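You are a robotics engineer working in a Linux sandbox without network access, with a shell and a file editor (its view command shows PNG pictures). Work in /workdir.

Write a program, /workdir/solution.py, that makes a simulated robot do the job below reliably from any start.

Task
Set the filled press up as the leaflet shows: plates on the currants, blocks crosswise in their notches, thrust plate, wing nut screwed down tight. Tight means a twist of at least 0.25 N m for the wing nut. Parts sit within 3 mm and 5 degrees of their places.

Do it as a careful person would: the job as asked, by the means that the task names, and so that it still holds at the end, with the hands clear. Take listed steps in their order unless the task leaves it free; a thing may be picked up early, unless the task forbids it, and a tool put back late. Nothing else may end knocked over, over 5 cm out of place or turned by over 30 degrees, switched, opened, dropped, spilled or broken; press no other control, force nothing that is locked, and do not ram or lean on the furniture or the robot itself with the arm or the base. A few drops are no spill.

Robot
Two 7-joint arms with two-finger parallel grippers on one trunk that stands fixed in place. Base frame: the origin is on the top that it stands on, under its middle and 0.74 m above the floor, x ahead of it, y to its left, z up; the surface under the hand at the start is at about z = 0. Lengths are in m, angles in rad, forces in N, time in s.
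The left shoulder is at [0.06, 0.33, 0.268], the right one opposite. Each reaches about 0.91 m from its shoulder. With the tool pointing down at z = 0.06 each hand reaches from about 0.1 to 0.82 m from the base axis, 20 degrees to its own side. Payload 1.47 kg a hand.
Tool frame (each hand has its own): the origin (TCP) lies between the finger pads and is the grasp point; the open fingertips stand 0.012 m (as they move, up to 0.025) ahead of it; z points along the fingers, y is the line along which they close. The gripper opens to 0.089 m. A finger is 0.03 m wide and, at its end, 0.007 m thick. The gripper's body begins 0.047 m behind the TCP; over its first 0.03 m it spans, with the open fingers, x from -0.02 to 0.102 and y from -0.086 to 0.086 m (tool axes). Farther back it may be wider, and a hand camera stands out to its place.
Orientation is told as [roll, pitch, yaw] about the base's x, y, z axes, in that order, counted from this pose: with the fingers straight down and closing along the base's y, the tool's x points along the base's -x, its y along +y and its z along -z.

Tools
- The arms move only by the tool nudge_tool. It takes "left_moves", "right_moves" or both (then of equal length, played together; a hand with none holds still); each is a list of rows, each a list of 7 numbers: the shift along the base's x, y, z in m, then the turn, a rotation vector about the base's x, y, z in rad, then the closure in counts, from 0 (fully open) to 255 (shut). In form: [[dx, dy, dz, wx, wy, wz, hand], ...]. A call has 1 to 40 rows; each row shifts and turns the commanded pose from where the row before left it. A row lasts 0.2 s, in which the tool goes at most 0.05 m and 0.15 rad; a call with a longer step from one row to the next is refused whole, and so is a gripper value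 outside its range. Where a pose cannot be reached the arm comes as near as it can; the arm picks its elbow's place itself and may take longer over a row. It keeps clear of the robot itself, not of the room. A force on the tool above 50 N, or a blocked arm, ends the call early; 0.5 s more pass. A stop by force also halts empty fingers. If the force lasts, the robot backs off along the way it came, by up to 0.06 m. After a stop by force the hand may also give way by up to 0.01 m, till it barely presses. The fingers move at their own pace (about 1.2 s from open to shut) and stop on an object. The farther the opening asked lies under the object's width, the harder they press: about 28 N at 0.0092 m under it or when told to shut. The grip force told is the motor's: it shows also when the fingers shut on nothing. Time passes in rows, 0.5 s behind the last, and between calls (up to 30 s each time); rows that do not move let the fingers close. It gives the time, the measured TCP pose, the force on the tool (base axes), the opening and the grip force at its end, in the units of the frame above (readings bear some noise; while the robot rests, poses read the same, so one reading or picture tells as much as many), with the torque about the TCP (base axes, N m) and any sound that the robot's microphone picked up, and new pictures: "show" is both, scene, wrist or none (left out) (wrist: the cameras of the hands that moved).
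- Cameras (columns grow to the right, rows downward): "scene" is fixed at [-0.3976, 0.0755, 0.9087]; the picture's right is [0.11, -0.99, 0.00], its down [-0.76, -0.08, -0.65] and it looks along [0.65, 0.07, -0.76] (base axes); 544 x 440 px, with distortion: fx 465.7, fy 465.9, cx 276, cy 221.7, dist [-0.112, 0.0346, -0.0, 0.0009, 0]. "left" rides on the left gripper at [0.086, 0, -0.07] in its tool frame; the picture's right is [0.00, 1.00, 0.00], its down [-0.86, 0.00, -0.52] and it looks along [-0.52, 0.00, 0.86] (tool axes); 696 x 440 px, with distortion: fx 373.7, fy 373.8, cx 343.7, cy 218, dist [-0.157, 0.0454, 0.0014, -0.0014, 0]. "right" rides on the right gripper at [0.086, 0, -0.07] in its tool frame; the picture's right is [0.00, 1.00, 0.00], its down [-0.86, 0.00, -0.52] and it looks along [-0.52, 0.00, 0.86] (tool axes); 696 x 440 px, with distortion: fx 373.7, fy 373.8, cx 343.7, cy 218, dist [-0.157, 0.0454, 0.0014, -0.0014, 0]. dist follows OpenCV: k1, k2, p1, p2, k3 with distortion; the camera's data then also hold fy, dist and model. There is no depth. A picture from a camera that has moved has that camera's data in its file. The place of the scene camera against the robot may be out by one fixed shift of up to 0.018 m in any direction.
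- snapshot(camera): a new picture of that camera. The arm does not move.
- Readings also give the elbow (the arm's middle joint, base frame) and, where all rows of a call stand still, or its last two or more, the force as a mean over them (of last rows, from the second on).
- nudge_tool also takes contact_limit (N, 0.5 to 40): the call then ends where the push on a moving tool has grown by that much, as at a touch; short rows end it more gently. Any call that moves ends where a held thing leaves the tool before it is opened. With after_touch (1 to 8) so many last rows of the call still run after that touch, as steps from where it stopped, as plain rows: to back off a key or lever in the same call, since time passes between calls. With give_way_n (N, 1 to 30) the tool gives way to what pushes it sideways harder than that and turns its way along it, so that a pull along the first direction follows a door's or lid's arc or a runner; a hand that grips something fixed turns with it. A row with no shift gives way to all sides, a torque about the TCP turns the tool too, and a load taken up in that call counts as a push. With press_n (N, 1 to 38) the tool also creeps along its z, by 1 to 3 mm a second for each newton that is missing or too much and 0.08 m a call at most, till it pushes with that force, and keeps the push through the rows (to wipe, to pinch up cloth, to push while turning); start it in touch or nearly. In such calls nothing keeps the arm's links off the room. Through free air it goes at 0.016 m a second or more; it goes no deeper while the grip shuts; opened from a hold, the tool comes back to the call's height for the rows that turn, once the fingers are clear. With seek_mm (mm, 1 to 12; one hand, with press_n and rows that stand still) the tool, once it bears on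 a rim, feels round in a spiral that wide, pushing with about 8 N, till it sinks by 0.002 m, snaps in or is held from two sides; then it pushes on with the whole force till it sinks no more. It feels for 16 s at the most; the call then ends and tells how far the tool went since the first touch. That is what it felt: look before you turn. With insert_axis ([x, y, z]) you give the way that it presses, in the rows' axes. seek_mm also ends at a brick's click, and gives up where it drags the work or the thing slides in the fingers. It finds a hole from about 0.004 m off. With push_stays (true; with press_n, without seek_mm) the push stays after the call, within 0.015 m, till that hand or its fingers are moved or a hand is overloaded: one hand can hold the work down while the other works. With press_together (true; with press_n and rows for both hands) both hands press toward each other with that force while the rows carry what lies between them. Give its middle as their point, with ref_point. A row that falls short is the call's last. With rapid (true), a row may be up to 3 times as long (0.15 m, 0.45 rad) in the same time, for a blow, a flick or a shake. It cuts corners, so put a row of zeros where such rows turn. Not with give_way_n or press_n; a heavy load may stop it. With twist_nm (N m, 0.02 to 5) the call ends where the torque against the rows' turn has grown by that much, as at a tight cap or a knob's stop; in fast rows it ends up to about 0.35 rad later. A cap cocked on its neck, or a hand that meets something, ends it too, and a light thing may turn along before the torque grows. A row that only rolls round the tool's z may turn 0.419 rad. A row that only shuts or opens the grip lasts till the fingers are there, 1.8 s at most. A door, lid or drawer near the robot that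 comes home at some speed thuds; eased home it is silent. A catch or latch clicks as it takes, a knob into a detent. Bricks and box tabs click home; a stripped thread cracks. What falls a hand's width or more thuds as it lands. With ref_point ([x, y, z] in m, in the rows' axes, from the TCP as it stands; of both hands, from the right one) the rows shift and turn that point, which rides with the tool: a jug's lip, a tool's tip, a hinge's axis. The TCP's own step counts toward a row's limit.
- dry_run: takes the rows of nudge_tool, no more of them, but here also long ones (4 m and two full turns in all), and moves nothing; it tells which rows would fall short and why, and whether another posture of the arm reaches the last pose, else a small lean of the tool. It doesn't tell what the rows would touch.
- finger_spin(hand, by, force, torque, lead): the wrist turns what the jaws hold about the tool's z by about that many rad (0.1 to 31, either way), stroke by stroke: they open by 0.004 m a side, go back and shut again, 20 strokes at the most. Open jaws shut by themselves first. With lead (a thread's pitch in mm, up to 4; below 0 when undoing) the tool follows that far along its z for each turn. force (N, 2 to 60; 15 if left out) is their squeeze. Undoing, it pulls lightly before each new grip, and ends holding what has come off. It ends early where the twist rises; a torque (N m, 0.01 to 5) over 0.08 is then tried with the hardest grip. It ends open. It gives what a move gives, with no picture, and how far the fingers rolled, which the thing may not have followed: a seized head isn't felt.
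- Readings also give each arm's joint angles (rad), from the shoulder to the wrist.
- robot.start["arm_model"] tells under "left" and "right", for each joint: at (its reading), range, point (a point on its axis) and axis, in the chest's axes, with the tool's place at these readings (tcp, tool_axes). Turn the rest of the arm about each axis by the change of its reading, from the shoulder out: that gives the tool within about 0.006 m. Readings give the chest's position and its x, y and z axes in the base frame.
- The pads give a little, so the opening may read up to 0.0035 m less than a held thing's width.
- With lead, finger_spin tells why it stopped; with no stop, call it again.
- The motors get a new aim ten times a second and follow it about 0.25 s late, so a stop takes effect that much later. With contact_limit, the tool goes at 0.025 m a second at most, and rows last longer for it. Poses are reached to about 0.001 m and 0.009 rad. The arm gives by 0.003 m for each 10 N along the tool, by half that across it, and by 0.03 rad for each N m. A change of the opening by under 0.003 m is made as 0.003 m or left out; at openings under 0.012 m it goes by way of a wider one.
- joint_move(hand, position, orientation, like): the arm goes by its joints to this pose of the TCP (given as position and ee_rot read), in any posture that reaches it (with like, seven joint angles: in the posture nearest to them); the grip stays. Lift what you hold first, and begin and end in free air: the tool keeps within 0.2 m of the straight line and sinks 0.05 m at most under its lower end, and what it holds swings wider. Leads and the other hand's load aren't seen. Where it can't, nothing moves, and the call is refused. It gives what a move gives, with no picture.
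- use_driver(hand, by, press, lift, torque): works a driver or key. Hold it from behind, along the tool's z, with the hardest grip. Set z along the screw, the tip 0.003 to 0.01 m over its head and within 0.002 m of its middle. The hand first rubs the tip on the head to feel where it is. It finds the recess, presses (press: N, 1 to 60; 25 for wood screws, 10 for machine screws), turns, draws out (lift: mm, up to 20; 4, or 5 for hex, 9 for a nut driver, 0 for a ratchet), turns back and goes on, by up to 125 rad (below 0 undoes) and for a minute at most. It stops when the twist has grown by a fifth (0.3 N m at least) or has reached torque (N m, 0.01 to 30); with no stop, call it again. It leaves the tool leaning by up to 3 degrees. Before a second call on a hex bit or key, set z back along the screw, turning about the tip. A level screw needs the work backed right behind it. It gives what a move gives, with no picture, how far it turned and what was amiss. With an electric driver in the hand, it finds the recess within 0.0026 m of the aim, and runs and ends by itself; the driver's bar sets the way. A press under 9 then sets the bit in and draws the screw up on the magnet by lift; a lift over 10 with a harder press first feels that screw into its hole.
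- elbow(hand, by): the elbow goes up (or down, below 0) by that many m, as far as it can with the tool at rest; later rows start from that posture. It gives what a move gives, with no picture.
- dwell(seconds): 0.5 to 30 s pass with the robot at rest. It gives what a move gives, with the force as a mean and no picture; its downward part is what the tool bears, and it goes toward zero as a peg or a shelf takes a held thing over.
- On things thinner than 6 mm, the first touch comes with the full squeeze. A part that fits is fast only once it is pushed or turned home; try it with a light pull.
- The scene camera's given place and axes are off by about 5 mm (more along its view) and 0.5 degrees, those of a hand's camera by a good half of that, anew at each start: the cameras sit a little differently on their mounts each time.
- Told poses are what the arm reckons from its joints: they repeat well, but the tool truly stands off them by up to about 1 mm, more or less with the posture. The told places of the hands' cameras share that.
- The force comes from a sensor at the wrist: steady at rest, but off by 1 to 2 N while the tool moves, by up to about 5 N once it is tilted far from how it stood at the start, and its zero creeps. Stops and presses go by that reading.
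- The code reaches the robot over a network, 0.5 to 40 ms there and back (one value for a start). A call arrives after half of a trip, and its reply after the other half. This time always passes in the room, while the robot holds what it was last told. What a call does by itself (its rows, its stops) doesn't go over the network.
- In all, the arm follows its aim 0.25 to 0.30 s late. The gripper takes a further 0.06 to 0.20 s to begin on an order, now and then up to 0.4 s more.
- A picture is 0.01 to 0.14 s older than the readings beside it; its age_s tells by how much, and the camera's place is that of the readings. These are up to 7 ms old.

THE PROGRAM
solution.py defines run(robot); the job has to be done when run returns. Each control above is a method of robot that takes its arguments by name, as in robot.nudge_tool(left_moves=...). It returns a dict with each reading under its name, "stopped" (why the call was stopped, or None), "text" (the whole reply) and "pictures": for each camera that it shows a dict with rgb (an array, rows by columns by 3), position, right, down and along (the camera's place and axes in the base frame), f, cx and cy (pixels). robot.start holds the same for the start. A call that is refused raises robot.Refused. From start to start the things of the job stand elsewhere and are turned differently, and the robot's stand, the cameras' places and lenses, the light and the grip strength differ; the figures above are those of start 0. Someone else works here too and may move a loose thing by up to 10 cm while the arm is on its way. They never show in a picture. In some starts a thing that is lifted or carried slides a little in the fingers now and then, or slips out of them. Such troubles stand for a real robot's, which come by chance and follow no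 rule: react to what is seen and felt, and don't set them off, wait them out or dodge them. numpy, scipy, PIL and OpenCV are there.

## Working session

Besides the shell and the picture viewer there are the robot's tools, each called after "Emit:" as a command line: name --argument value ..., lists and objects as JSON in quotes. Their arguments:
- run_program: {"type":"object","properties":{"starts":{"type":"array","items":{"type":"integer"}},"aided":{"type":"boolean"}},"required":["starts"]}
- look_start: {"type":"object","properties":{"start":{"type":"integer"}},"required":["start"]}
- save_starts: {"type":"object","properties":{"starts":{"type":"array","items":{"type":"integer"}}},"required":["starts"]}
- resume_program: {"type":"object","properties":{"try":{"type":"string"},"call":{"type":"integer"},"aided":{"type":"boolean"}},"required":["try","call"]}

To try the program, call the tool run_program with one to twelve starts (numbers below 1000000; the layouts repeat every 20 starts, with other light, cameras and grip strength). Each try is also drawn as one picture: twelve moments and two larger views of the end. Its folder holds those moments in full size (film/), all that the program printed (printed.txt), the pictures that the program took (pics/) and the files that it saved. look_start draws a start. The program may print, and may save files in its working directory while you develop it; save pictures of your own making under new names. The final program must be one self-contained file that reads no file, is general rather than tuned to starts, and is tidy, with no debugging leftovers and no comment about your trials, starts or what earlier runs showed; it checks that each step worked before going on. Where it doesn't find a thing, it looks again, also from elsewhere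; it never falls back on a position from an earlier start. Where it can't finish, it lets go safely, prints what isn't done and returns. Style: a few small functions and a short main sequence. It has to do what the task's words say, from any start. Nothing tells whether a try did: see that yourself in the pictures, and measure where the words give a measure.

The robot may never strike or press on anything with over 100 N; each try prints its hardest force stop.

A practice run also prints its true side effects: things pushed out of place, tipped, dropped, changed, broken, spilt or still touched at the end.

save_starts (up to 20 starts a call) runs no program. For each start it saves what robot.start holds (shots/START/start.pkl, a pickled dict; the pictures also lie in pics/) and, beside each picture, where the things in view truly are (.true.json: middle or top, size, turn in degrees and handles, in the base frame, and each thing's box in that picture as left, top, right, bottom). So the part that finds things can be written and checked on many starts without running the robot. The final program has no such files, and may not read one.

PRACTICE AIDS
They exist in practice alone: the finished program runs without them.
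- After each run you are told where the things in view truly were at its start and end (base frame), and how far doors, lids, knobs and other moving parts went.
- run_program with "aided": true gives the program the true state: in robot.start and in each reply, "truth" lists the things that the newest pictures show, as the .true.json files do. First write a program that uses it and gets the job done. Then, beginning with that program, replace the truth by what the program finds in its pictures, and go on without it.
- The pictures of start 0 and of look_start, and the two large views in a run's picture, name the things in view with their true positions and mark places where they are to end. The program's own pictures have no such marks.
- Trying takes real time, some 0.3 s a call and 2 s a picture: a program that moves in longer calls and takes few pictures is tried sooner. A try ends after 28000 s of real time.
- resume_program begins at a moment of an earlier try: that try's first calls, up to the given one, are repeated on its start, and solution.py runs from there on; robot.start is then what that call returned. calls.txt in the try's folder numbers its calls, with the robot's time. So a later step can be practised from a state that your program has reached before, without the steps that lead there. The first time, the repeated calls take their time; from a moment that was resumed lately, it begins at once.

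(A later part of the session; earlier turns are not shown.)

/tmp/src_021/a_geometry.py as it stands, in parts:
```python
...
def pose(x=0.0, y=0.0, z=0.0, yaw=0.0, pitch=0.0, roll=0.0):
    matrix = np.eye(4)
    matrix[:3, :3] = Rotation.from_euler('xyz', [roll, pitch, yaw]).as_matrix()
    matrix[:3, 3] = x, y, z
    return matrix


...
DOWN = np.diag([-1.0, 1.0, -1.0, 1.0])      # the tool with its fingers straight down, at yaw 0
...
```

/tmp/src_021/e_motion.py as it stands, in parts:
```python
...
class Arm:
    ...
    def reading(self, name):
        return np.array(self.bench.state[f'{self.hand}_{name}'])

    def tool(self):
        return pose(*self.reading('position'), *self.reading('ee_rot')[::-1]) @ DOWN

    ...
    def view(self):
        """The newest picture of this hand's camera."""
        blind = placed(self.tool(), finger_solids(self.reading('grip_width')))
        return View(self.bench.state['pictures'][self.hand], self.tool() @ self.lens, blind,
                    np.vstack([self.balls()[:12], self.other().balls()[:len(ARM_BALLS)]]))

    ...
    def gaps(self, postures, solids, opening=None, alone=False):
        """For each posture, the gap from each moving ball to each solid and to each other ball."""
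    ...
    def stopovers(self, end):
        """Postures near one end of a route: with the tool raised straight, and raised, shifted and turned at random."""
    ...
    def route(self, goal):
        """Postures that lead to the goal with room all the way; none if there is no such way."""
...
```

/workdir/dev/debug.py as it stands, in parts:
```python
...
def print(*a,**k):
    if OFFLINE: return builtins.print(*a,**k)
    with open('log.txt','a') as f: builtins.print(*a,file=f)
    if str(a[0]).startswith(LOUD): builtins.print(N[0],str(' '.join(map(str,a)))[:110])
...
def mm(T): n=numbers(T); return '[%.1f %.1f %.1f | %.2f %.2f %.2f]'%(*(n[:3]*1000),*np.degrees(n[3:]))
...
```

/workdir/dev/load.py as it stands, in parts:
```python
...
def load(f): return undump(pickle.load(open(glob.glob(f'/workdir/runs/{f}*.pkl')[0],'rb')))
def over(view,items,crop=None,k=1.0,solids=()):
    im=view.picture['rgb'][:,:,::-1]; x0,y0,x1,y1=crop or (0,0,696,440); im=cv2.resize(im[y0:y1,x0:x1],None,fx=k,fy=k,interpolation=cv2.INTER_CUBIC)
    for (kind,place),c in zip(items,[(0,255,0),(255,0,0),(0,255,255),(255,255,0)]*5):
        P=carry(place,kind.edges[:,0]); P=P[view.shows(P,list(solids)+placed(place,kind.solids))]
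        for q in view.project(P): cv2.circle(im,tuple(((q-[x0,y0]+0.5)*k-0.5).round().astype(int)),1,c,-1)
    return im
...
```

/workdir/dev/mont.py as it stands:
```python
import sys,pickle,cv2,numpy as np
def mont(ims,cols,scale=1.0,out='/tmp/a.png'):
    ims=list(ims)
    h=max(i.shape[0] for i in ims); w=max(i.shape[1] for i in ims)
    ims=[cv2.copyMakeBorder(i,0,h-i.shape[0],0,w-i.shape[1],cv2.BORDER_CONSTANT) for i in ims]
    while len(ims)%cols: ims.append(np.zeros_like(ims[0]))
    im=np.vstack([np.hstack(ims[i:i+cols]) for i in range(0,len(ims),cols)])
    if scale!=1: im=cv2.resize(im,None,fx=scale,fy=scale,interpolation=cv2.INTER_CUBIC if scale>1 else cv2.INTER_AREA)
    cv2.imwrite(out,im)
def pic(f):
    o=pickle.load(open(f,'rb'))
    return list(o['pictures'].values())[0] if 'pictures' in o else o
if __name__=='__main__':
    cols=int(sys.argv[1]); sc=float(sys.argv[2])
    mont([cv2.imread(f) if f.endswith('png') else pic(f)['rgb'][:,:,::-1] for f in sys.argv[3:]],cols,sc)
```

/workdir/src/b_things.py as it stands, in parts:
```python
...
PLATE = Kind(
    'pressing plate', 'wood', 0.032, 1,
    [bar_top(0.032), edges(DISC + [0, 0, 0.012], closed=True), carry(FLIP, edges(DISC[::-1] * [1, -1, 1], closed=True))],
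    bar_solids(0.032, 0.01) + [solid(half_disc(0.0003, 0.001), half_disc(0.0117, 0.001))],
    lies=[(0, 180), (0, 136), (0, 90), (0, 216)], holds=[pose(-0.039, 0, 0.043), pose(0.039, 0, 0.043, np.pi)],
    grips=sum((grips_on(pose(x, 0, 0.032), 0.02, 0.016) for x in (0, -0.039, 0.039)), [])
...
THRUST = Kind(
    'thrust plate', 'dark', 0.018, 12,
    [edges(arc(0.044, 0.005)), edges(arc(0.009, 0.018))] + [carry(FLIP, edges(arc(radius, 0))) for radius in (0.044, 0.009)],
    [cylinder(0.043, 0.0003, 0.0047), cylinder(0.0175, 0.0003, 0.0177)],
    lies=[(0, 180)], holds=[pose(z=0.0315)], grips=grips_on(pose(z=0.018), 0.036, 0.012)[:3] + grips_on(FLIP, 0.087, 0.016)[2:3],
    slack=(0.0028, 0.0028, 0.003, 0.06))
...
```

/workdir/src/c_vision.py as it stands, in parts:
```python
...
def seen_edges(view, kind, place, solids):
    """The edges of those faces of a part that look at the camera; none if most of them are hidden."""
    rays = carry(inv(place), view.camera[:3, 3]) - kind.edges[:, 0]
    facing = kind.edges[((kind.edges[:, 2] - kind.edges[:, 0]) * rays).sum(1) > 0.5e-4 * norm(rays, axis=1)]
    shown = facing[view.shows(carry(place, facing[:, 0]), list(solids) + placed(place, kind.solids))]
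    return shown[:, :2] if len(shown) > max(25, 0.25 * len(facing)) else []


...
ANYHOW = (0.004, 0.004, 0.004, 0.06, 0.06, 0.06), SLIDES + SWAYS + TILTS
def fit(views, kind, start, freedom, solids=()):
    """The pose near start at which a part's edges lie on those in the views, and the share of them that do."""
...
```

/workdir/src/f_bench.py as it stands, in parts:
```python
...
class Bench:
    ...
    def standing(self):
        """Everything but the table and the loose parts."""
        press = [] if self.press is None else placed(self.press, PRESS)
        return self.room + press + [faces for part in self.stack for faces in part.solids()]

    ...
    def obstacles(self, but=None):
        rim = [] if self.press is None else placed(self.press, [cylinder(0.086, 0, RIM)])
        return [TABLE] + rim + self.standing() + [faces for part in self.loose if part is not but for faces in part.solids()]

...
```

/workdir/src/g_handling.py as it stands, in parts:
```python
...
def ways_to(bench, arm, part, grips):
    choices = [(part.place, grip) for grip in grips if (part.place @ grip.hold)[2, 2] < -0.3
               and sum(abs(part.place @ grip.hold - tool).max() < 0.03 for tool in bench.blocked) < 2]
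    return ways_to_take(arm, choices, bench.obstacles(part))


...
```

View /tmp/a.png

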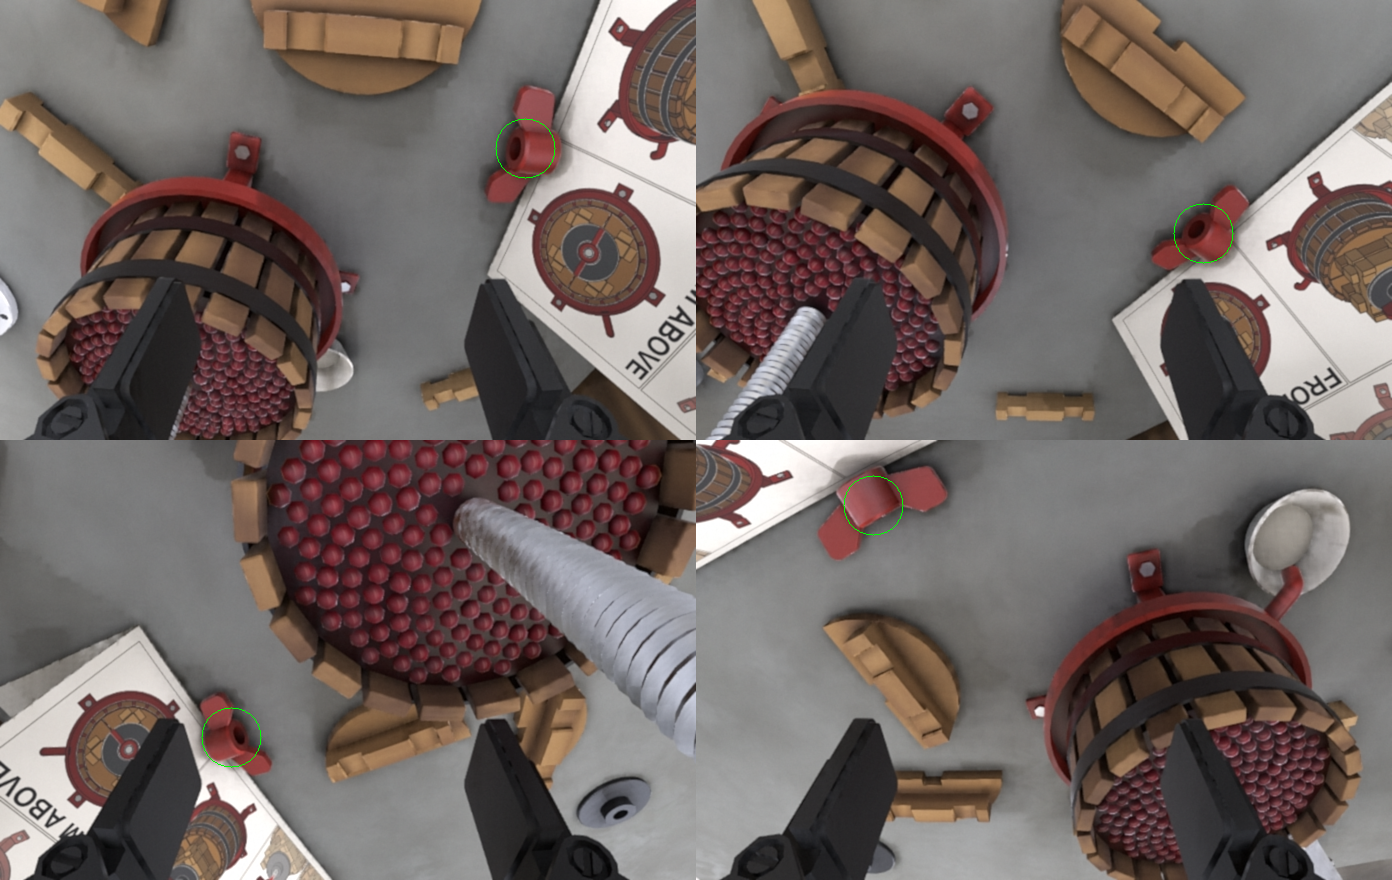

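```bash
cd /workdir && cat > /tmp/t12.py <<'E'
exec(open('/workdir/dev/load.py').read())
ims=[]
for run,n,h in (('105','0497_h',0),('107','0473_h',1),('111','0207_h',0),('118','0',0),('113','0100_h',1)):
    if run=='118': continue
    b=load(f'022_start{run}/{n}'); v=b.arms[h].view(); p=[p for p in b.loose if p.kind is PLATE]; print(run,[mm(q.place) for q in p])
    place={'105':pose(.3551,.7041,.0302,*np.radians([-76.5,0,136.6])),'107':pose(.7463,-.0729,.0288,*np.radians([-20,-.3,136.7])),'111':pose(.5375,.1851,.0298,*np.radians([-156.9,.4,135.1])),'113':pose(-.0878,-.2657,0,np.radians(135.6))}[run]
    print([(mm(a),s) for a,s in [fit([v],PLATE,place,ANYHOW,b.standing())]],len(seen_edges(v,PLATE,place,b.standing())))
    ims.append(over(v,[(PLATE,place)],solids=b.standing()))
mont(ims,2,1)
E
python3 /tmp/t12.py; grep -v drift runs/022_start118/log.txt | cut -c1-200 | sed -n '5,60p'
```

```text
105 []
[('[355.1 704.1 30.2 | -76.50 0.00 136.60]', 0.0)] 0
107 []
[('[746.3 -72.9 28.8 | -20.00 -0.30 136.70]', 0.0)] 0
111 []
[('[537.5 185.1 29.8 | -156.90 0.40 135.10]', 0.0)] 0
113 ['[586.3 51.1 -0.2 | -61.77 -0.08 -0.31]']
[('[-86.5 -263.8 -0.3 | 133.55 1.01 0.97]', np.float64(0.16236162361623616))] 271
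TAKE pressing plate [22] 2 2
  seen [667.6 32.6 0.0 | 113.83 0.00 0.00] was off by [-1.5 0.1 0.0 | -0.00 0.00 0.00]
  closed False 0.02 0.02
  held [-38.8 -0.0 -43.7 | -179.71 0.32 0.09] share 0.81
SLIP pressing plate [37] [348.6 -133.4 229.8 | 57.57 0.21 0.20]
Trying again: the pressing plate slipped out of the fingers.
  hunted 23347 [('0.89', '[175.5 -175.7 31.7 | 132.80 -0.11 -179.72]'), ('0.89', '[175.5 -175.7 31.7 | 132.80 -0.09 -179.72]'), ('0.90', '[175.5 -175.7 31.7 | 132.80 -0.10 -179.70]')]
  examined ['[631.3 -128.0 0.0 | 167.37 0.00 0.00]', '[175.5 -175.7 31.7 | 132.80 -0.10 -179.70]']
TAKE pressing plate [48] 2 1
  seen [631.2 -129.4 0.0 | 166.93 0.00 0.00] was off by [-0.2 1.3 0.0 | -0.44 0.00 0.00]
  closed False 0.02 0.02
  held [-38.4 -0.0 -41.8 | 0.03 -0.34 -0.46] share 0.78
  held [-38.3 -0.1 -41.8 | 0.10 -0.65 -0.60] share 0.80
  held [-38.2 -0.1 -41.9 | 0.10 -0.67 -0.63] share 0.76
  down True [0.1 -0.3 -0.1 | -0.18 -0.10 0.17] [-0.3  0.4  0.2] [0.03 0.04 0.01] [65]
  lies [0.2 31.6 124.2 | -0.21 0.42 0.12] share 0.93 [449.8 -71.3 124.2 | -179.99 0.42 0.12]
TAKE pressing plate [69] 1 0
BRING left pressing plate tipped [175.5 -175.7 31.7 | 132.80 -0.10 -179.70] [69]
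  seen [175.6 -175.5 32.1 | 132.87 0.42 -179.87] was off by [0.1 0.1 -0.4 | -0.07 -0.53 -0.17]
  closed False 0.0585 0.068
Trying again: the pressing plate was not between the fingers.
  hunted 25934 [('0.45', '[172.4 -178.4 19.6 | -46.98 -0.20 -0.42]'), ('0.44', '[172.4 -178.3 19.6 | -46.96 -0.22 -0.31]'), ('0.45', '[172.4 -178.4 19.6 | -46.98 -0.20 -0.41]')]
  examined ['[172.5 -178.2 31.7 | 133.05 0.20 -179.37]']
TAKE pressing plate [88] 1 0
BRING left pressing plate tipped [172.5 -178.2 31.7 | 133.05 0.20 -179.37] [88]
  seen [172.4 -178.7 32.2 | 133.00 -0.28 179.52] was off by [-0.3 -0.4 -0.5 | 0.04 0.49 -1.11]
  closed False 0.0588 0.068
Trying again: the pressing plate was not between the fingers.
  hunted 26067 [('0.44', '[170.0 -180.6 19.7 | -46.32 -0.12 -0.49]'), ('0.44', '[170.0 -180.6 19.7 | -46.33 -0.11 -0.39]'), ('0.26', '[161.3 -168.4 41.2 | 152.39 -8.78 174.19]')]
  examined ['[170.1 -180.5 31.8 | 133.68 0.09 -179.63]']
TAKE pressing plate [107] 1 0
BRING left pressing plate tipped [170.1 -180.5 31.8 | 133.68 0.09 -179.63] [107]
  seen [169.9 -180.1 31.6 | 133.68 -0.16 -179.56] was off by [0.4 0.1 0.2 | -0.00 0.25 0.07]
  closed False 0.0588 0.068
Trying again: the pressing plate was not between the fingers.
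  hunted 27092 [('0.27', '[179.8 -196.8 48.1 | 102.94 -12.95 -160.06]'), ('0.20', '[181.6 -187.9 54.2 | 104.33 -0.59 -144.49]'), ('0.28', '[174.2 -186.0 44.5 | 118.68 -3.49 -162.34]')]
  examined ['[168.0 -183.1 31.3 | 134.21 0.31 -179.68]']
TAKE pressing plate [127] 1 0
BRING left pressing plate tipped [168.0 -183.1 31.3 | 134.21 0.31 -179.68] [127]
  seen [167.7 -182.6 31.9 | 134.05 -0.15 -179.51] was off by [0.5 0.1 -0.5 | 0.16 0.46 0.17]
  closed False 0.0588 0.068
Trying again: the pressing plate was not between the fingers.
  hunted 27912 [('0.45', '[167.0 -184.8 19.7 | -44.87 -0.15 -0.38]'), ('0.66', '[172.4 -191.4 31.8 | 119.94 0.22 179.31]'), ('0.44', '[167.0 -184.8 19.8 | -44.89 -0.12 -0.14]')]
  examined ['[167.1 -184.7 31.7 | 135.21 0.18 -179.42]']
TAKE pressing plate [147] 1 0
BRING left pressing plate tipped [167.1 -184.7 31.7 | 135.21 0.18 -179.42] [147]
  seen [166.9 -185.0 32.2 | 135.15 0.16 179.70] was off by [-0.1 -0.4 -0.5 | 0.06 0.03 -0.88]
Trying again: the pressing plate needs another grip.
TAKE pressing plate [151] 1 0
BRING left pressing plate tipped [166.9 -185.0 32.2 | 135.15 0.16 179.70] [151]
  seen [167.2 -185.2 32.0 | 135.09 0.08 -179.95] was off by [-0.4 0.1 0.3 | 0.07 0.08 0.35]
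  closed False 0.0348 0.068
Trying again: the pressing plate was not between the fingers.
  hunted 30277 [('0.83', '[146.9 -210.1 32.3 | 135.83 0.35 -173.48]'), ('0.83', '[146.9 -210.1 32.3 | 135.84 0.34 -173.58]'), ('0.82', '[146.9 -210.1 32.3 | 135.85 0.34 -173.51]')]
  examined ['[146.9 -210.1 32.3 | 135.84 0.36 -173.49]']
TAKE pressing plate [172] 1 0
```

View /tmp/a.png

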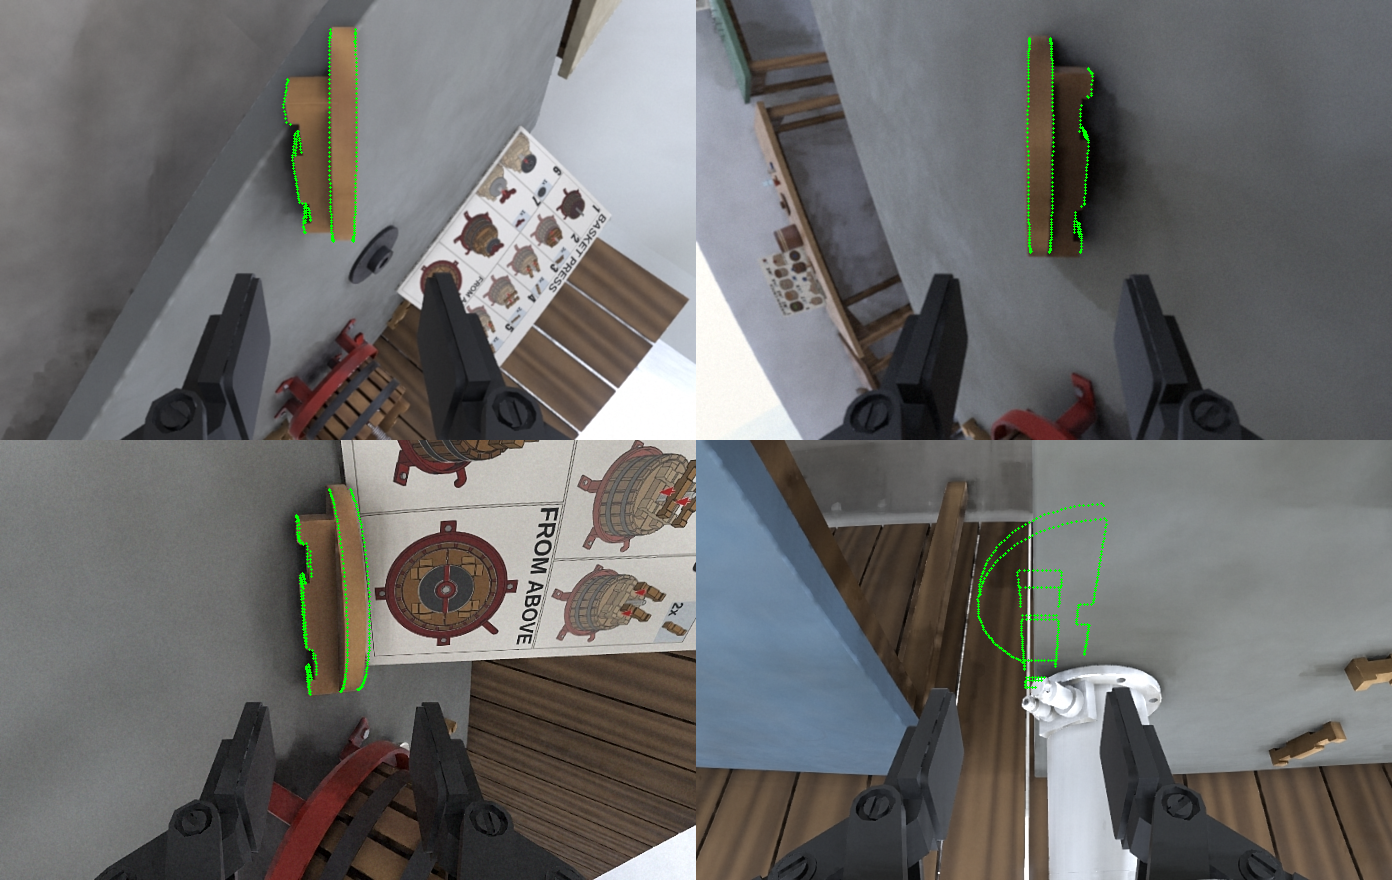

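```bash
cd /workdir && cat > /tmp/t12.py <<'E'
exec(open('/workdir/dev/load.py').read())
class R: Refused=KeyError
b=load('022_start100/0265'); b.robot=R; a=b.arms[0]; print([mm(x.tool()@DOWN) for x in b.arms],a.reading('joint angles'),a.rest,a.linkage.range.T)
p=[p for p in b.loose if p.kind is THRUST][0]; o=ways_to(b,a,p,THRUST.holds); print(len(o),o[0].posture,[len(a.route(x.posture)) for x in o[:3]],len(a.route(a.rest)))
g=a.gaps(a.reading('joint angles')[None],b.obstacles())[0]; print(g.min(),np.unravel_index(g.argmin(),g.shape),g.shape,len(a.stopovers(a.reading('joint angles'))))
b=load('022_start109/0115_t'); b.robot=R; print([(mm(x.tool()@DOWN),x.held and mm(x.tool()@x.held.place),x.reading('joint angles'),x.parked) for x in b.arms])
for a in b.arms:
    g=a.gaps(a.reading('joint angles')[None],b.obstacles())[0]; print(g.min(),np.unravel_index(g.argmin(),g.shape),g.shape,len(a.stopovers(a.reading('joint angles'))),len(a.route(a.rest)))
E
python3 /tmp/t12.py; tail -5 runs/022_start109/calls.txt | cut -c1-200; grep -v "drift\|held" runs/022_start102/log.txt | cut -c1-200 | sed -n '4,24p';  grep -v "drift\|held" runs/022_start105/log.txt | cut -c1-200 | sed -n '4,20p'
```

```text
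['[-176.7 99.5 180.2 | 119.98 -0.11 0.00]', '[170.3 -468.5 816.6 | 128.69 53.92 0.29]'] [ 2.286 -0.422  0.079  2.592  0.04   0.97   1.288] [-0.9 -0.5  0.   0.8  0.   1.9  0. ] [[-2.9343 -1.9046 -2.9343  0.03   -2.9343 -1.5381 -2.9343]
 [ 2.9343  1.9395  2.9343  3.109   2.9343  2.9867  2.9343]]
98 [-0.5861  0.2912  0.      1.9924 -0.0001  0.8581  1.473 ] [0, 0, 0] 4
0.026590599 (np.int64(35), np.int64(54)) (36, 104) 92
[('[170.8 469.2 816.0 | -128.51 53.92 0.00]', None, array([-0.867, -0.504,  0.003,  0.81 , -0.028,  1.894,  0.012]), True), ('[266.3 43.4 233.1 | -132.12 54.32 -47.61]', '[259.7 99.4 218.4 | -48.66 -54.38 132.28]', array([ 0.494, -0.354,  0.183,  2.702,  1.632,  1.007, -1.772]), False)]
0.14078027 (np.int64(0), np.int64(80)) (36, 140) 1 2
0.088135876 (np.int64(73), np.int64(51)) (78, 98) 91 3
111 247.4 s nudge_tool
112 248.7 s nudge_tool
113 249.4 s nudge_tool
114 251.3 s joint_move
115 253.9 s joint_move
survey ['block', 'block', 'block', 'block', 'block', 'block', 'g nut', 'plate', 'plate', 'plate', 'plate']
TAKE pressing plate [24] 3 2
  seen [542.4 448.6 0.0 | -14.19 0.00 0.00] was off by [0.5 0.1 0.0 | -0.26 0.00 0.00]
  closed False 0.02 0.02
   call 36 ['heard: thud']
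SLIP pressing plate [38] [558.2 307.9 209.0 | -25.33 0.05 0.02]
Trying again: the pressing plate slipped out of the fingers.
  hunted 15573 [('0.70', '[510.6 313.7 39.0 | -29.10 4.71 101.29]'), ('0.60', '[508.5 309.4 38.9 | -29.28 5.13 112.19]'), ('0.61', '[508.5 309.4 38.9 | -29.30 5.02 112.20]')]
  examined ['[679.0 -136.7 -0.0 | -135.75 0.00 0.00]', '[432.0 390.8 -0.0 | 138.86 0.00 0.00]', '[510.6 313.7 39.0 | -29.10 4.71 101.29]']
TAKE pressing plate [47] 3 1
  seen [432.2 390.5 -0.0 | 138.99 0.00 0.00] was off by [-0.3 0.0 -0.0 | 0.13 0.00 0.00]
  closed False 0.02 0.02
  down True [0.0 0.6 0.3 | -0.05 0.21 -0.12] [0.4 0.4 0.8] [-0.1   0.05  0.  ] [65]
  lies [0.1 32.9 123.8 | -0.20 0.19 0.09] share 0.93 [440.5 195.3 123.8 | -135.23 0.19 0.09]
TAKE pressing plate [69] 2 0
Trying again: neither hand can take the pressing plate as it lies.
  hunted 41990 [('0.12', '[745.7 -75.3 30.1 | 43.65 1.72 115.39]'), ('0.09', '[736.1 -91.3 28.2 | 47.05 -2.65 128.19]'), ('-0.00', '[533.6 -260.0 44.4 | 109.81 -57.41 -165.94]')]
  examined ['[510.6 313.7 39.0 | -29.10 4.71 101.29]']
TAKE pressing plate [75] 1 0
Trying again: neither hand can take the pressing plate as it lies.
  hunted 17441 [('0.83', '[557.6 345.2 -0.6 | -31.83 -0.16 -0.03]'), ('0.82', '[557.6 345.2 -0.6 | -31.82 -0.14 -0.02]'), ('0.00', '[537.7 354.8 47.2 | -29.59 -12.53 115.33]')]
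survey ['block', 'block', 'block', 'block', 'block', 'block', 'g nut', 'plate', 'plate', 'plate']
TAKE wing nut [23] 1 1
  seen [649.7 584.6 -0.0 | 33.55 0.00 0.00] was off by [0.5 1.3 -0.0 | 0.46 0.00 0.00]
  closed False 0.0321 0.032
   call 35 ['heard: thud']
SLIP wing nut [37] [480.8 83.9 300.0 | 160.87 -0.08 -0.14]
Trying again: the wing nut slipped out of the fingers.
  hunted 2825 [('0.71', '[560.2 125.2 16.9 | -105.48 -15.97 91.87]'), ('0.71', '[560.7 125.2 16.3 | -105.13 -16.00 91.03]'), ('0.48', '[432.7 183.6 132.4 | -146.49 5.50 84.38]')]
  examined ['[560.7 125.2 16.3 | -105.13 -16.00 91.03]']
TAKE wing nut [46] 1 0
Trying again: neither hand can take the wing nut as it lies.
  hunted 2716 [('0.00', '[482.3 266.3 148.4 | -31.67 -29.14 87.90]'), ('0.47', '[462.2 265.7 134.9 | -13.82 -16.81 89.35]'), ('0.60', '[463.5 267.8 150.0 | -25.07 -24.68 92.62]')]
  examined ['[560.6 124.2 15.2 | -106.19 -15.82 88.06]']
TAKE wing nut [58] 1 0
Trying again: neither hand can take the wing nut as it lies.
  hunted 2761 [('0.49', '[420.5 161.0 143.2 | -179.16 7.88 107.37]'), ('0.46', '[476.6 214.4 145.1 | -93.06 -3.34 114.75]'), ('0.45', '[476.9 193.3 138.2 | -112.93 2.78 91.83]')]
  examined ['[560.2 124.1 14.6 | -106.11 -15.88 86.78]']
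```

```bash
cd /workdir; ls; wc -l src/*; cat src/a_geometry.py src/b_things.py
```

```text
dev
pics
runs
shots
solution.py
src
start0
  128 src/a_geometry.py
  163 src/b_things.py
  272 src/c_vision.py
   93 src/d_arm.py
  181 src/e_motion.py
  177 src/f_bench.py
  207 src/g_handling.py
  186 src/h_task.py
 1407 total
"""Sets up a filled basket press: two plates, three crosswise layers of blocks, thrust plate, wing nut.

Poses are 4 x 4 matrices in the base frame. A part's frame lies in the middle of its underside (a plate's
under its batten), x along its length. The press's frame has x along the split between the plates.
"""
import collections
import contextlib
import itertools

import cv2
import numpy as np
from scipy.ndimage import binary_dilation
from scipy.sparse.csgraph import dijkstra
from scipy.spatial import ConvexHull
from scipy.spatial.transform import Rotation


class Trouble(Exception):
    """A step did not work, and may be tried again."""


class Impasse(Exception):
    """The job cannot go on."""


# ---------------------------------------------------------------- geometry

def pose(x=0.0, y=0.0, z=0.0, yaw=0.0, pitch=0.0, roll=0.0):
    matrix = np.eye(4)
    matrix[:3, :3] = Rotation.from_euler('xyz', [roll, pitch, yaw]).as_matrix()
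    matrix[:3, 3] = x, y, z
    return matrix


def numbers(matrix):
    """The inverse of pose(): x, y, z, yaw, pitch, roll."""
    return np.r_[matrix[:3, 3], Rotation.from_matrix(matrix[:3, :3]).as_euler('xyz')[::-1]]


def carry(matrix, points):
    return np.asarray(points) @ matrix[:3, :3].T + matrix[:3, 3]


def step_between(a, b):
    """The shift and the rotation vector, in base axes, that lead from pose a to pose b."""
    return np.r_[b[:3, 3] - a[:3, 3], Rotation.from_matrix(b[:3, :3] @ a[:3, :3].T).as_rotvec()]


def shifted(matrix, shift):
    return pose(*shift) @ matrix


def unit(vector):
    return vector / norm(vector)


def all_round(count, turns=1):
    return np.arange(count) * 2 * np.pi / count / turns


inv, norm = np.linalg.inv, np.linalg.norm
HALF_TURN, FLIP = pose(yaw=np.pi), pose(roll=np.pi)
DOWN = np.diag([-1.0, 1.0, -1.0, 1.0])      # the tool with its fingers straight down, at yaw 0


def rectangle(x0, x1, y0, y1, z):
    return np.array([[x0, y0, z], [x1, y0, z], [x1, y1, z], [x0, y1, z]])


def arc(radius, z, start=0.0, end=2 * np.pi, count=33):
    angles = np.linspace(start, end, count)
    return np.c_[radius * np.cos(angles), radius * np.sin(angles), np.full(count, z)]


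def solid(*corners):
    """A convex body, as the rows (nx, ny, nz, d) of its faces."""
    return np.unique(ConvexHull(np.vstack(corners)).equations.round(6), axis=0)


def box(x0, x1, y0, y1, z0, z1):
    return solid(rectangle(x0, x1, y0, y1, z0), rectangle(x0, x1, y0, y1, z1))


def cylinder(radius, z0, z1):
    return solid(arc(radius, z0, count=21), arc(radius, z1, count=21))


def placed(matrix, solids):
    back = inv(matrix)
    return [faces @ back for faces in solids]


def distance(points, solids):
    """How far each point lies outside the solids, at least."""
    flat = points.reshape(-1, 3).T
    return np.min([(faces[:, :3] @ flat + faces[:, 3:]).max(0) for faces in solids], axis=0).reshape(points.shape[:-1])


def hidden(eye, points, solids):
    """Which points lie behind one of the solids, seen from the eye."""
    result = np.zeros(len(points), bool)
    for faces in solids:
        height, rate = faces[:, :3] @ eye + faces[:, 3], (points - eye) @ faces[:, :3].T
        crossing = -height / np.where(abs(rate) < 1e-9, 1e-9, rate)
        enter, leave = np.where(rate <= -1e-9, crossing, 0).max(1), np.where(rate <= -1e-9, 1, crossing).min(1)
        result |= (enter < leave) & (enter < 0.995)
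    return result


def edges(path, spacing=0.002, closed=False):
    """Points along an edge of a face that looks up, each with one just ahead and one just above it.

    The brighter side is on the path's left.
    """
    path = np.vstack([path, path[:1]]) if closed else np.asarray(path, float)
    triples = []
    for a, b in zip(path[:-1], path[1:]):
        count = max(1, int(norm(b - a) / spacing))
        points = a + np.outer((np.arange(count) + 0.5) / count, b - a)
        triples.append(np.stack([points, points + unit(b - a) * 1e-4, points + [0, 0, 1e-4]], axis=1))
    return np.vstack(triples)


def beside(outline, *gaps):
    """Points that run round a closed anticlockwise outline at these gaps, inside it for gaps below zero."""
    triples = edges(outline, closed=True)
    outward = np.cross(triples[:, 1] - triples[:, 0], [0, 0, 1e4])
    return np.vstack([triples[:, 0] + gap * outward for gap in gaps])


# ---------------------------------------------------------------- the things

CURRANTS, RIM, SPINDLE_TOP = 0.124, 0.1345, 0.233       # heights above the table
NOTCH = 0.032       # from a bar's middle to each notch, and from the spindle to each bar
LAP = 0.010         # how far two crossed bars sink into each other

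# The tool's pose in a held part's frame, the part's width there, and how far the fingers lean sideways as they take it.
Grip = collections.namedtuple('Grip', 'hold width lean')


def grips_on(face, width, depth):
    """Straight, pitched and leaning grips from above a face, with the fingertips this deep below it."""
    slants = [(0, 0)] + [(sign * pitch, sign * lean) for sign in (1, -1) for pitch, lean in ((0.45, 0), (0.9, 0), (0, 0.3))]
    return [Grip(face @ pose(0, 0, 0.025 * np.cos(pitch) + 0.015 * abs(np.sin(pitch)) - depth, yaw, pitch) @ DOWN, width, lean)
            for yaw in (0, np.pi) for pitch, lean in slants]


class Kind:
    """What is known about one sort of part: its looks, its shape, how it can lie and how it can be taken.

    holds are the grips that fit into the press, tops those from its upper side; slack is how far x, y, z
    and the tilt may be off in the press.
    """

    def __init__(self, name, colour, height, turns, lines, solids, lies, holds, grips, slack):
        self.name, self.colour, self.height, self.solids, self.slack = name, colour, height, solids, slack
        self.edges, self.round = np.vstack(lines), turns > 2
        self.turns = [pose(yaw=yaw) for yaw in all_round(turns)]
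        self.holds = [Grip(turn @ hold @ HALF_TURN @ DOWN, grips[0].width, lean)
                      for turn in self.turns for hold in holds for lean in (0, 0.15, -0.15)]
        self.grips = [grip._replace(hold=turn @ grip.hold) for turn in self.turns for grip in grips]
        self.tops = [grip for grip in self.grips if grip.hold[2, 2] < -0.5]
        self.points = self.edges[::len(self.edges) // 40, 0]
        attitudes = [pose(pitch=pitch, roll=roll) for pitch, roll in np.radians([(0, 0)] + lies)]
        self.rests = [shifted(attitude, [0, 0, -carry(attitude, self.edges[:, 0])[:, 2].min()]) for attitude in attitudes]
        outline = self.edges[ConvexHull(self.edges[:, 0, :2]).vertices, 0]
        outline[:, 2] = outline[:, 2].mean()
        self.pattern = [(colour, beside(outline, -0.003), 1), (colour, beside(outline, 0.012, 0.02), -1)]


def bar_top(top):
    """The edges of a bar's upper side: round its faces, along its notches and under their chamfers."""
    lines = [edges(rectangle(x0, x1, -0.01, 0.01, top), closed=True)
             for x0, x1 in ((-0.055, -0.0443), (-0.0197, 0.0197), (0.0443, 0.055))]
    for side, x in itertools.product((1, -1), (NOTCH, -NOTCH)):
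        lines.append(edges([[side * (x + end), -side * 0.01, top - 0.005] for end in (-0.008, 0.008)]))
        lines.append(edges([[side * (x + 0.0108), side * y, top - 0.0015] for y in (0.01, -0.01)]))
    return np.vstack(lines)


def bar_solids(top, bottom):
    pieces = [(-0.0548, -0.044), (-0.02, 0.02), (0.044, 0.0548)]
    return ([box(-0.0548, 0.0548, -0.0098, 0.0098, bottom, top - 0.0053)]
            + [box(x0, x1, -0.0098, 0.0098, 0.0003, top - 0.0003) for x0, x1 in pieces])


def flanks(profile, half):
    """The edges of the upright sides, at y = +-half, of a part whose right half has this (x, z) profile in mm."""
    path = np.c_[np.array(profile) / 1000, [half] * len(profile)]
    side = carry(pose(roll=np.pi / 2), np.vstack([edges(path), edges(path[::-1] * [-1, 1, 1])]))
    return np.vstack([side, carry(HALF_TURN, side)])


def half_disc(z, less=0.0):
    return arc(0.069 - less, z, 0.015, np.pi - 0.015, 15) - [0, NOTCH, 0]


CUT_OUT = [[-0.069, -0.031], [-0.0097, -0.031], [-0.0097, -0.0226], [0.0097, -0.0226], [0.0097, -0.031]]
DISC = np.vstack([np.c_[CUT_OUT, [0] * 5], half_disc(0)[:-1]])
PLATE = Kind(
    'pressing plate', 'wood', 0.032, 1,
    [bar_top(0.032), edges(DISC + [0, 0, 0.012], closed=True), carry(FLIP, edges(DISC[::-1] * [1, -1, 1], closed=True))],
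    bar_solids(0.032, 0.01) + [solid(half_disc(0.0003, 0.001), half_disc(0.0117, 0.001))],
    lies=[(0, 180), (0, 136), (0, 90), (0, 216)], holds=[pose(-0.039, 0, 0.043), pose(0.039, 0, 0.043, np.pi)],
    grips=sum((grips_on(pose(x, 0, 0.032), 0.02, 0.016) for x in (0, -0.039, 0.039)), [])
    + grips_on(pose(0, 0.003) @ FLIP, 0.068, 0.012) + grips_on(pose(0, 0.037, 0.006, roll=-np.pi / 2), 0.012, 0.02)
    + grips_on(pose(0.035, -0.031, 0.006, roll=np.pi / 2), 0.012, 0.016),
    slack=(0.0018, 0.0014, 0.008, 0.045))

PROFILE = [(0, 0), (19.7, 0), (21.2, 1.5), (21.2, 5), (42.8, 5), (42.8, 1.5), (44.3, 0), (55, 0)]
BLOCK = Kind(
    'press block', 'wood', 0.024, 2,
    [bar_top(0.024), carry(FLIP, bar_top(0)), flanks(PROFILE + [(x, 24 - z) for x, z in PROFILE[::-1]], 0.01)],
    bar_solids(0.024, 0.0053), lies=[(0, 90), (90, 0)], holds=[pose(-0.038, 0, 0.0375)],
    grips=sum((grips_on(pose(x, 0, 0.012, roll=roll) @ pose(z=0.022 - width / 2), width, 0.016)
               for roll, width in zip(all_round(4), (0.02, 0.024) * 2) for x in (0, -0.042)), []),
    slack=(0.0028, 0.0028, 0.0022, 0.045))

THRUST = Kind(
    'thrust plate', 'dark', 0.018, 12,
    [edges(arc(0.044, 0.005)), edges(arc(0.009, 0.018))] + [carry(FLIP, edges(arc(radius, 0))) for radius in (0.044, 0.009)],
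    [cylinder(0.043, 0.0003, 0.0047), cylinder(0.0175, 0.0003, 0.0177)],
    lies=[(0, 180)], holds=[pose(z=0.0315)], grips=grips_on(pose(z=0.018), 0.036, 0.012)[:3] + grips_on(FLIP, 0.087, 0.016)[2:3],
    slack=(0.0028, 0.0028, 0.003, 0.06))

WING = [(16, 9), (41.5, 16.3), (43.2, 32.5), (40.2, 36.7), (26, 36.7), (16, 27.8)]
NUT_HALF = np.vstack([edges(arc(0.016, 0.025, 0.5, 2.64, 11))] + [
    carry(pose(x0, 0, z0, 0, np.arctan2(z0 - z1, x1 - x0)) @ FLIP, edges(side))
    for (x0, z0), (x1, z1) in np.stack([WING[:-1], WING[1:]], axis=1) / 1000
    for side in np.split(rectangle(0, np.hypot(x1 - x0, z1 - z0), -0.004, 0.004, 0), 2)])
NUT = Kind(
    'wing nut', 'red', 0.037, 2,
    [NUT_HALF, carry(HALF_TURN, NUT_HALF), edges(arc(0.0082, 0.027)[::-1]), carry(FLIP, edges(arc(0.016, 0))),
     carry(FLIP, edges(arc(0.0082, 0)[::-1])), flanks(WING, 0.004), flanks([(16, 1), (16, 9)], 0)],
    [cylinder(0.015, 0.0003, 0.024), box(-0.041, 0.041, -0.0035, 0.0035, 0.016, 0.026),
     box(0.028, 0.041, -0.0035, 0.0035, 0.016, 0.0367), box(-0.041, -0.028, -0.0035, 0.0035, 0.016, 0.0367)],
    lies=[(0, 90), (16, 90), (-16, 90), (0, 140), (0, 180)], holds=[pose(z=0.031)],
    grips=grips_on(pose(z=0.027), 0.032, 0.02) + grips_on(pose(0.036, 0, 0.037), 0.008, 0.017) + grips_on(FLIP, 0.032, 0.014)
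    + grips_on(pose(0, -0.016, 0.0135, roll=np.pi / 2), 0.027, 0.022),
    slack=(0.005, 0.005, 0.02, 0.12))
KINDS = PLATE, BLOCK, THRUST, NUT


class Part:
    """One part. It is not sure if it has fallen, or if it was not clearly seen."""

    def __init__(self, kind, place, sure=True):
        self.kind, self.place, self.sure = kind, place, sure

    def points(self):
        return carry(self.place, self.kind.points)

    def solids(self):
        return placed(self.place, self.kind.solids)

    def overlaps(self, other):
        points = self.points()
        return distance(0.55 * points + 0.45 * points.mean(0), other.solids()).min() < -0.001

    def sits_in(self, slot):
        off = inv(slot) @ self.place
        askew = abs(off[1, 0]) if self.kind.colour == 'wood' else 0
        facing = off[0, 0] > 0 or self.kind is not PLATE
        return facing and (abs(np.r_[off[:3, 3], max(np.arccos(min(off[2, 2], 1)), askew)]) < self.kind.slack).all()


STAVES = np.vstack([carry(pose(yaw=turn * np.pi / 10), edges(rectangle(0.0712, 0.079, -0.0094, 0.0094, RIM), 0.003, True))
                    for turn in range(20)])
SPINDLE = solid(*(arc(radius, z, count=21) for radius, z in ((0.009, 0), (0.009, SPINDLE_TOP - 0.004), (0.005, SPINDLE_TOP))))
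PRESS = [SPINDLE, cylinder(0.086, 0, CURRANTS), cylinder(0.1, 0, 0.062), box(-0.118, 0.118, -0.013, 0.013, 0, 0.03),
         box(-0.013, 0.013, -0.118, 0.118, 0, 0.03)] + placed(pose(0.1, 0.1), [cylinder(0.04, 0, 0.046)])
PRESS_PATTERN = [('red', np.vstack([arc(radius, RIM - 0.01) for radius in (0.03, 0.045, 0.06)]), 0.7),
                 ('red', arc(0.075, RIM, count=60), -0.5), ('wood', arc(0.075, RIM, count=60), 0.5),
                 ('wood', arc(0.125, RIM, count=60), -0.2)]
SPOUT = np.linspace([0.073, 0.073, 0.04], [0.086, 0.086, 0.04], 9)
FEET = np.vstack([arc(radius, 0.004, turn - 0.07, turn + 0.07, 5) for radius in (0.1, 0.11) for turn in np.arange(4) * np.pi / 2])
SPOUT_PATTERN = [('red', SPOUT, 0.5), ('red', FEET, 0.4), ('paper', arc(0.033, 0.024) + [0.1, 0.1, 0], 0.3)]

LEAFLET = solid(rectangle(-0.225, 0.225, -0.11, 0.112, 0), rectangle(-0.225, 0.225, -0.11, -0.08, 0.27))
LEAFLET_PATTERN = [('paper', np.linspace([x0, 0.097 - 0.727 * z, z], [x1, 0.097 - 0.727 * z, z], 30), weight)
                   for x0, x1, z, weight in (
                       (-0.2, 0.2, 0.115, 0.4), (-0.2, -0.03, 0.235, 0.15), (-0.2, 0.2, -0.02, -0.15),
                       (-0.075, -0.06, 0.055, 0.15), (0.05, 0.065, 0.055, 0.15), (0.11, 0.14, 0.055, 0.15),
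                       (-0.17, -0.11, 0.055, -0.3), (-0.035, 0.015, 0.055, -0.3), (0.145, 0.185, 0.165, -0.15),
                       (-0.24, -0.225, 0.115, -0.05), (0.225, 0.24, 0.115, -0.05))]
WALL = box(-2, 2, -0.1, -0.02, -1, 0.545)       # stands a little behind the table's edge
WALL_PATTERN = [('wood', np.linspace([-0.4, y, 0], [0.4, y, 0], 100), weight)
                for y, weight in ((-0.15, 0.25), (-0.08, 0.25), (-0.03, 0.25), (-0.006, 0.25), (0.006, -0.5), (0.03, -0.5))]
TABLE = box(-2, 2, -2, 2, -1, 0)
MAST = [cylinder(0.053, 0, 0.06), box(-0.11, 0.076, -0.029, 0.029, 0.06, 0.105),        # the robot's camera post
        solid(arc(0.025, 0.1) + [-0.012, 0, 0], arc(0.04, 0.9) + [-0.2, 0, 0])]
```

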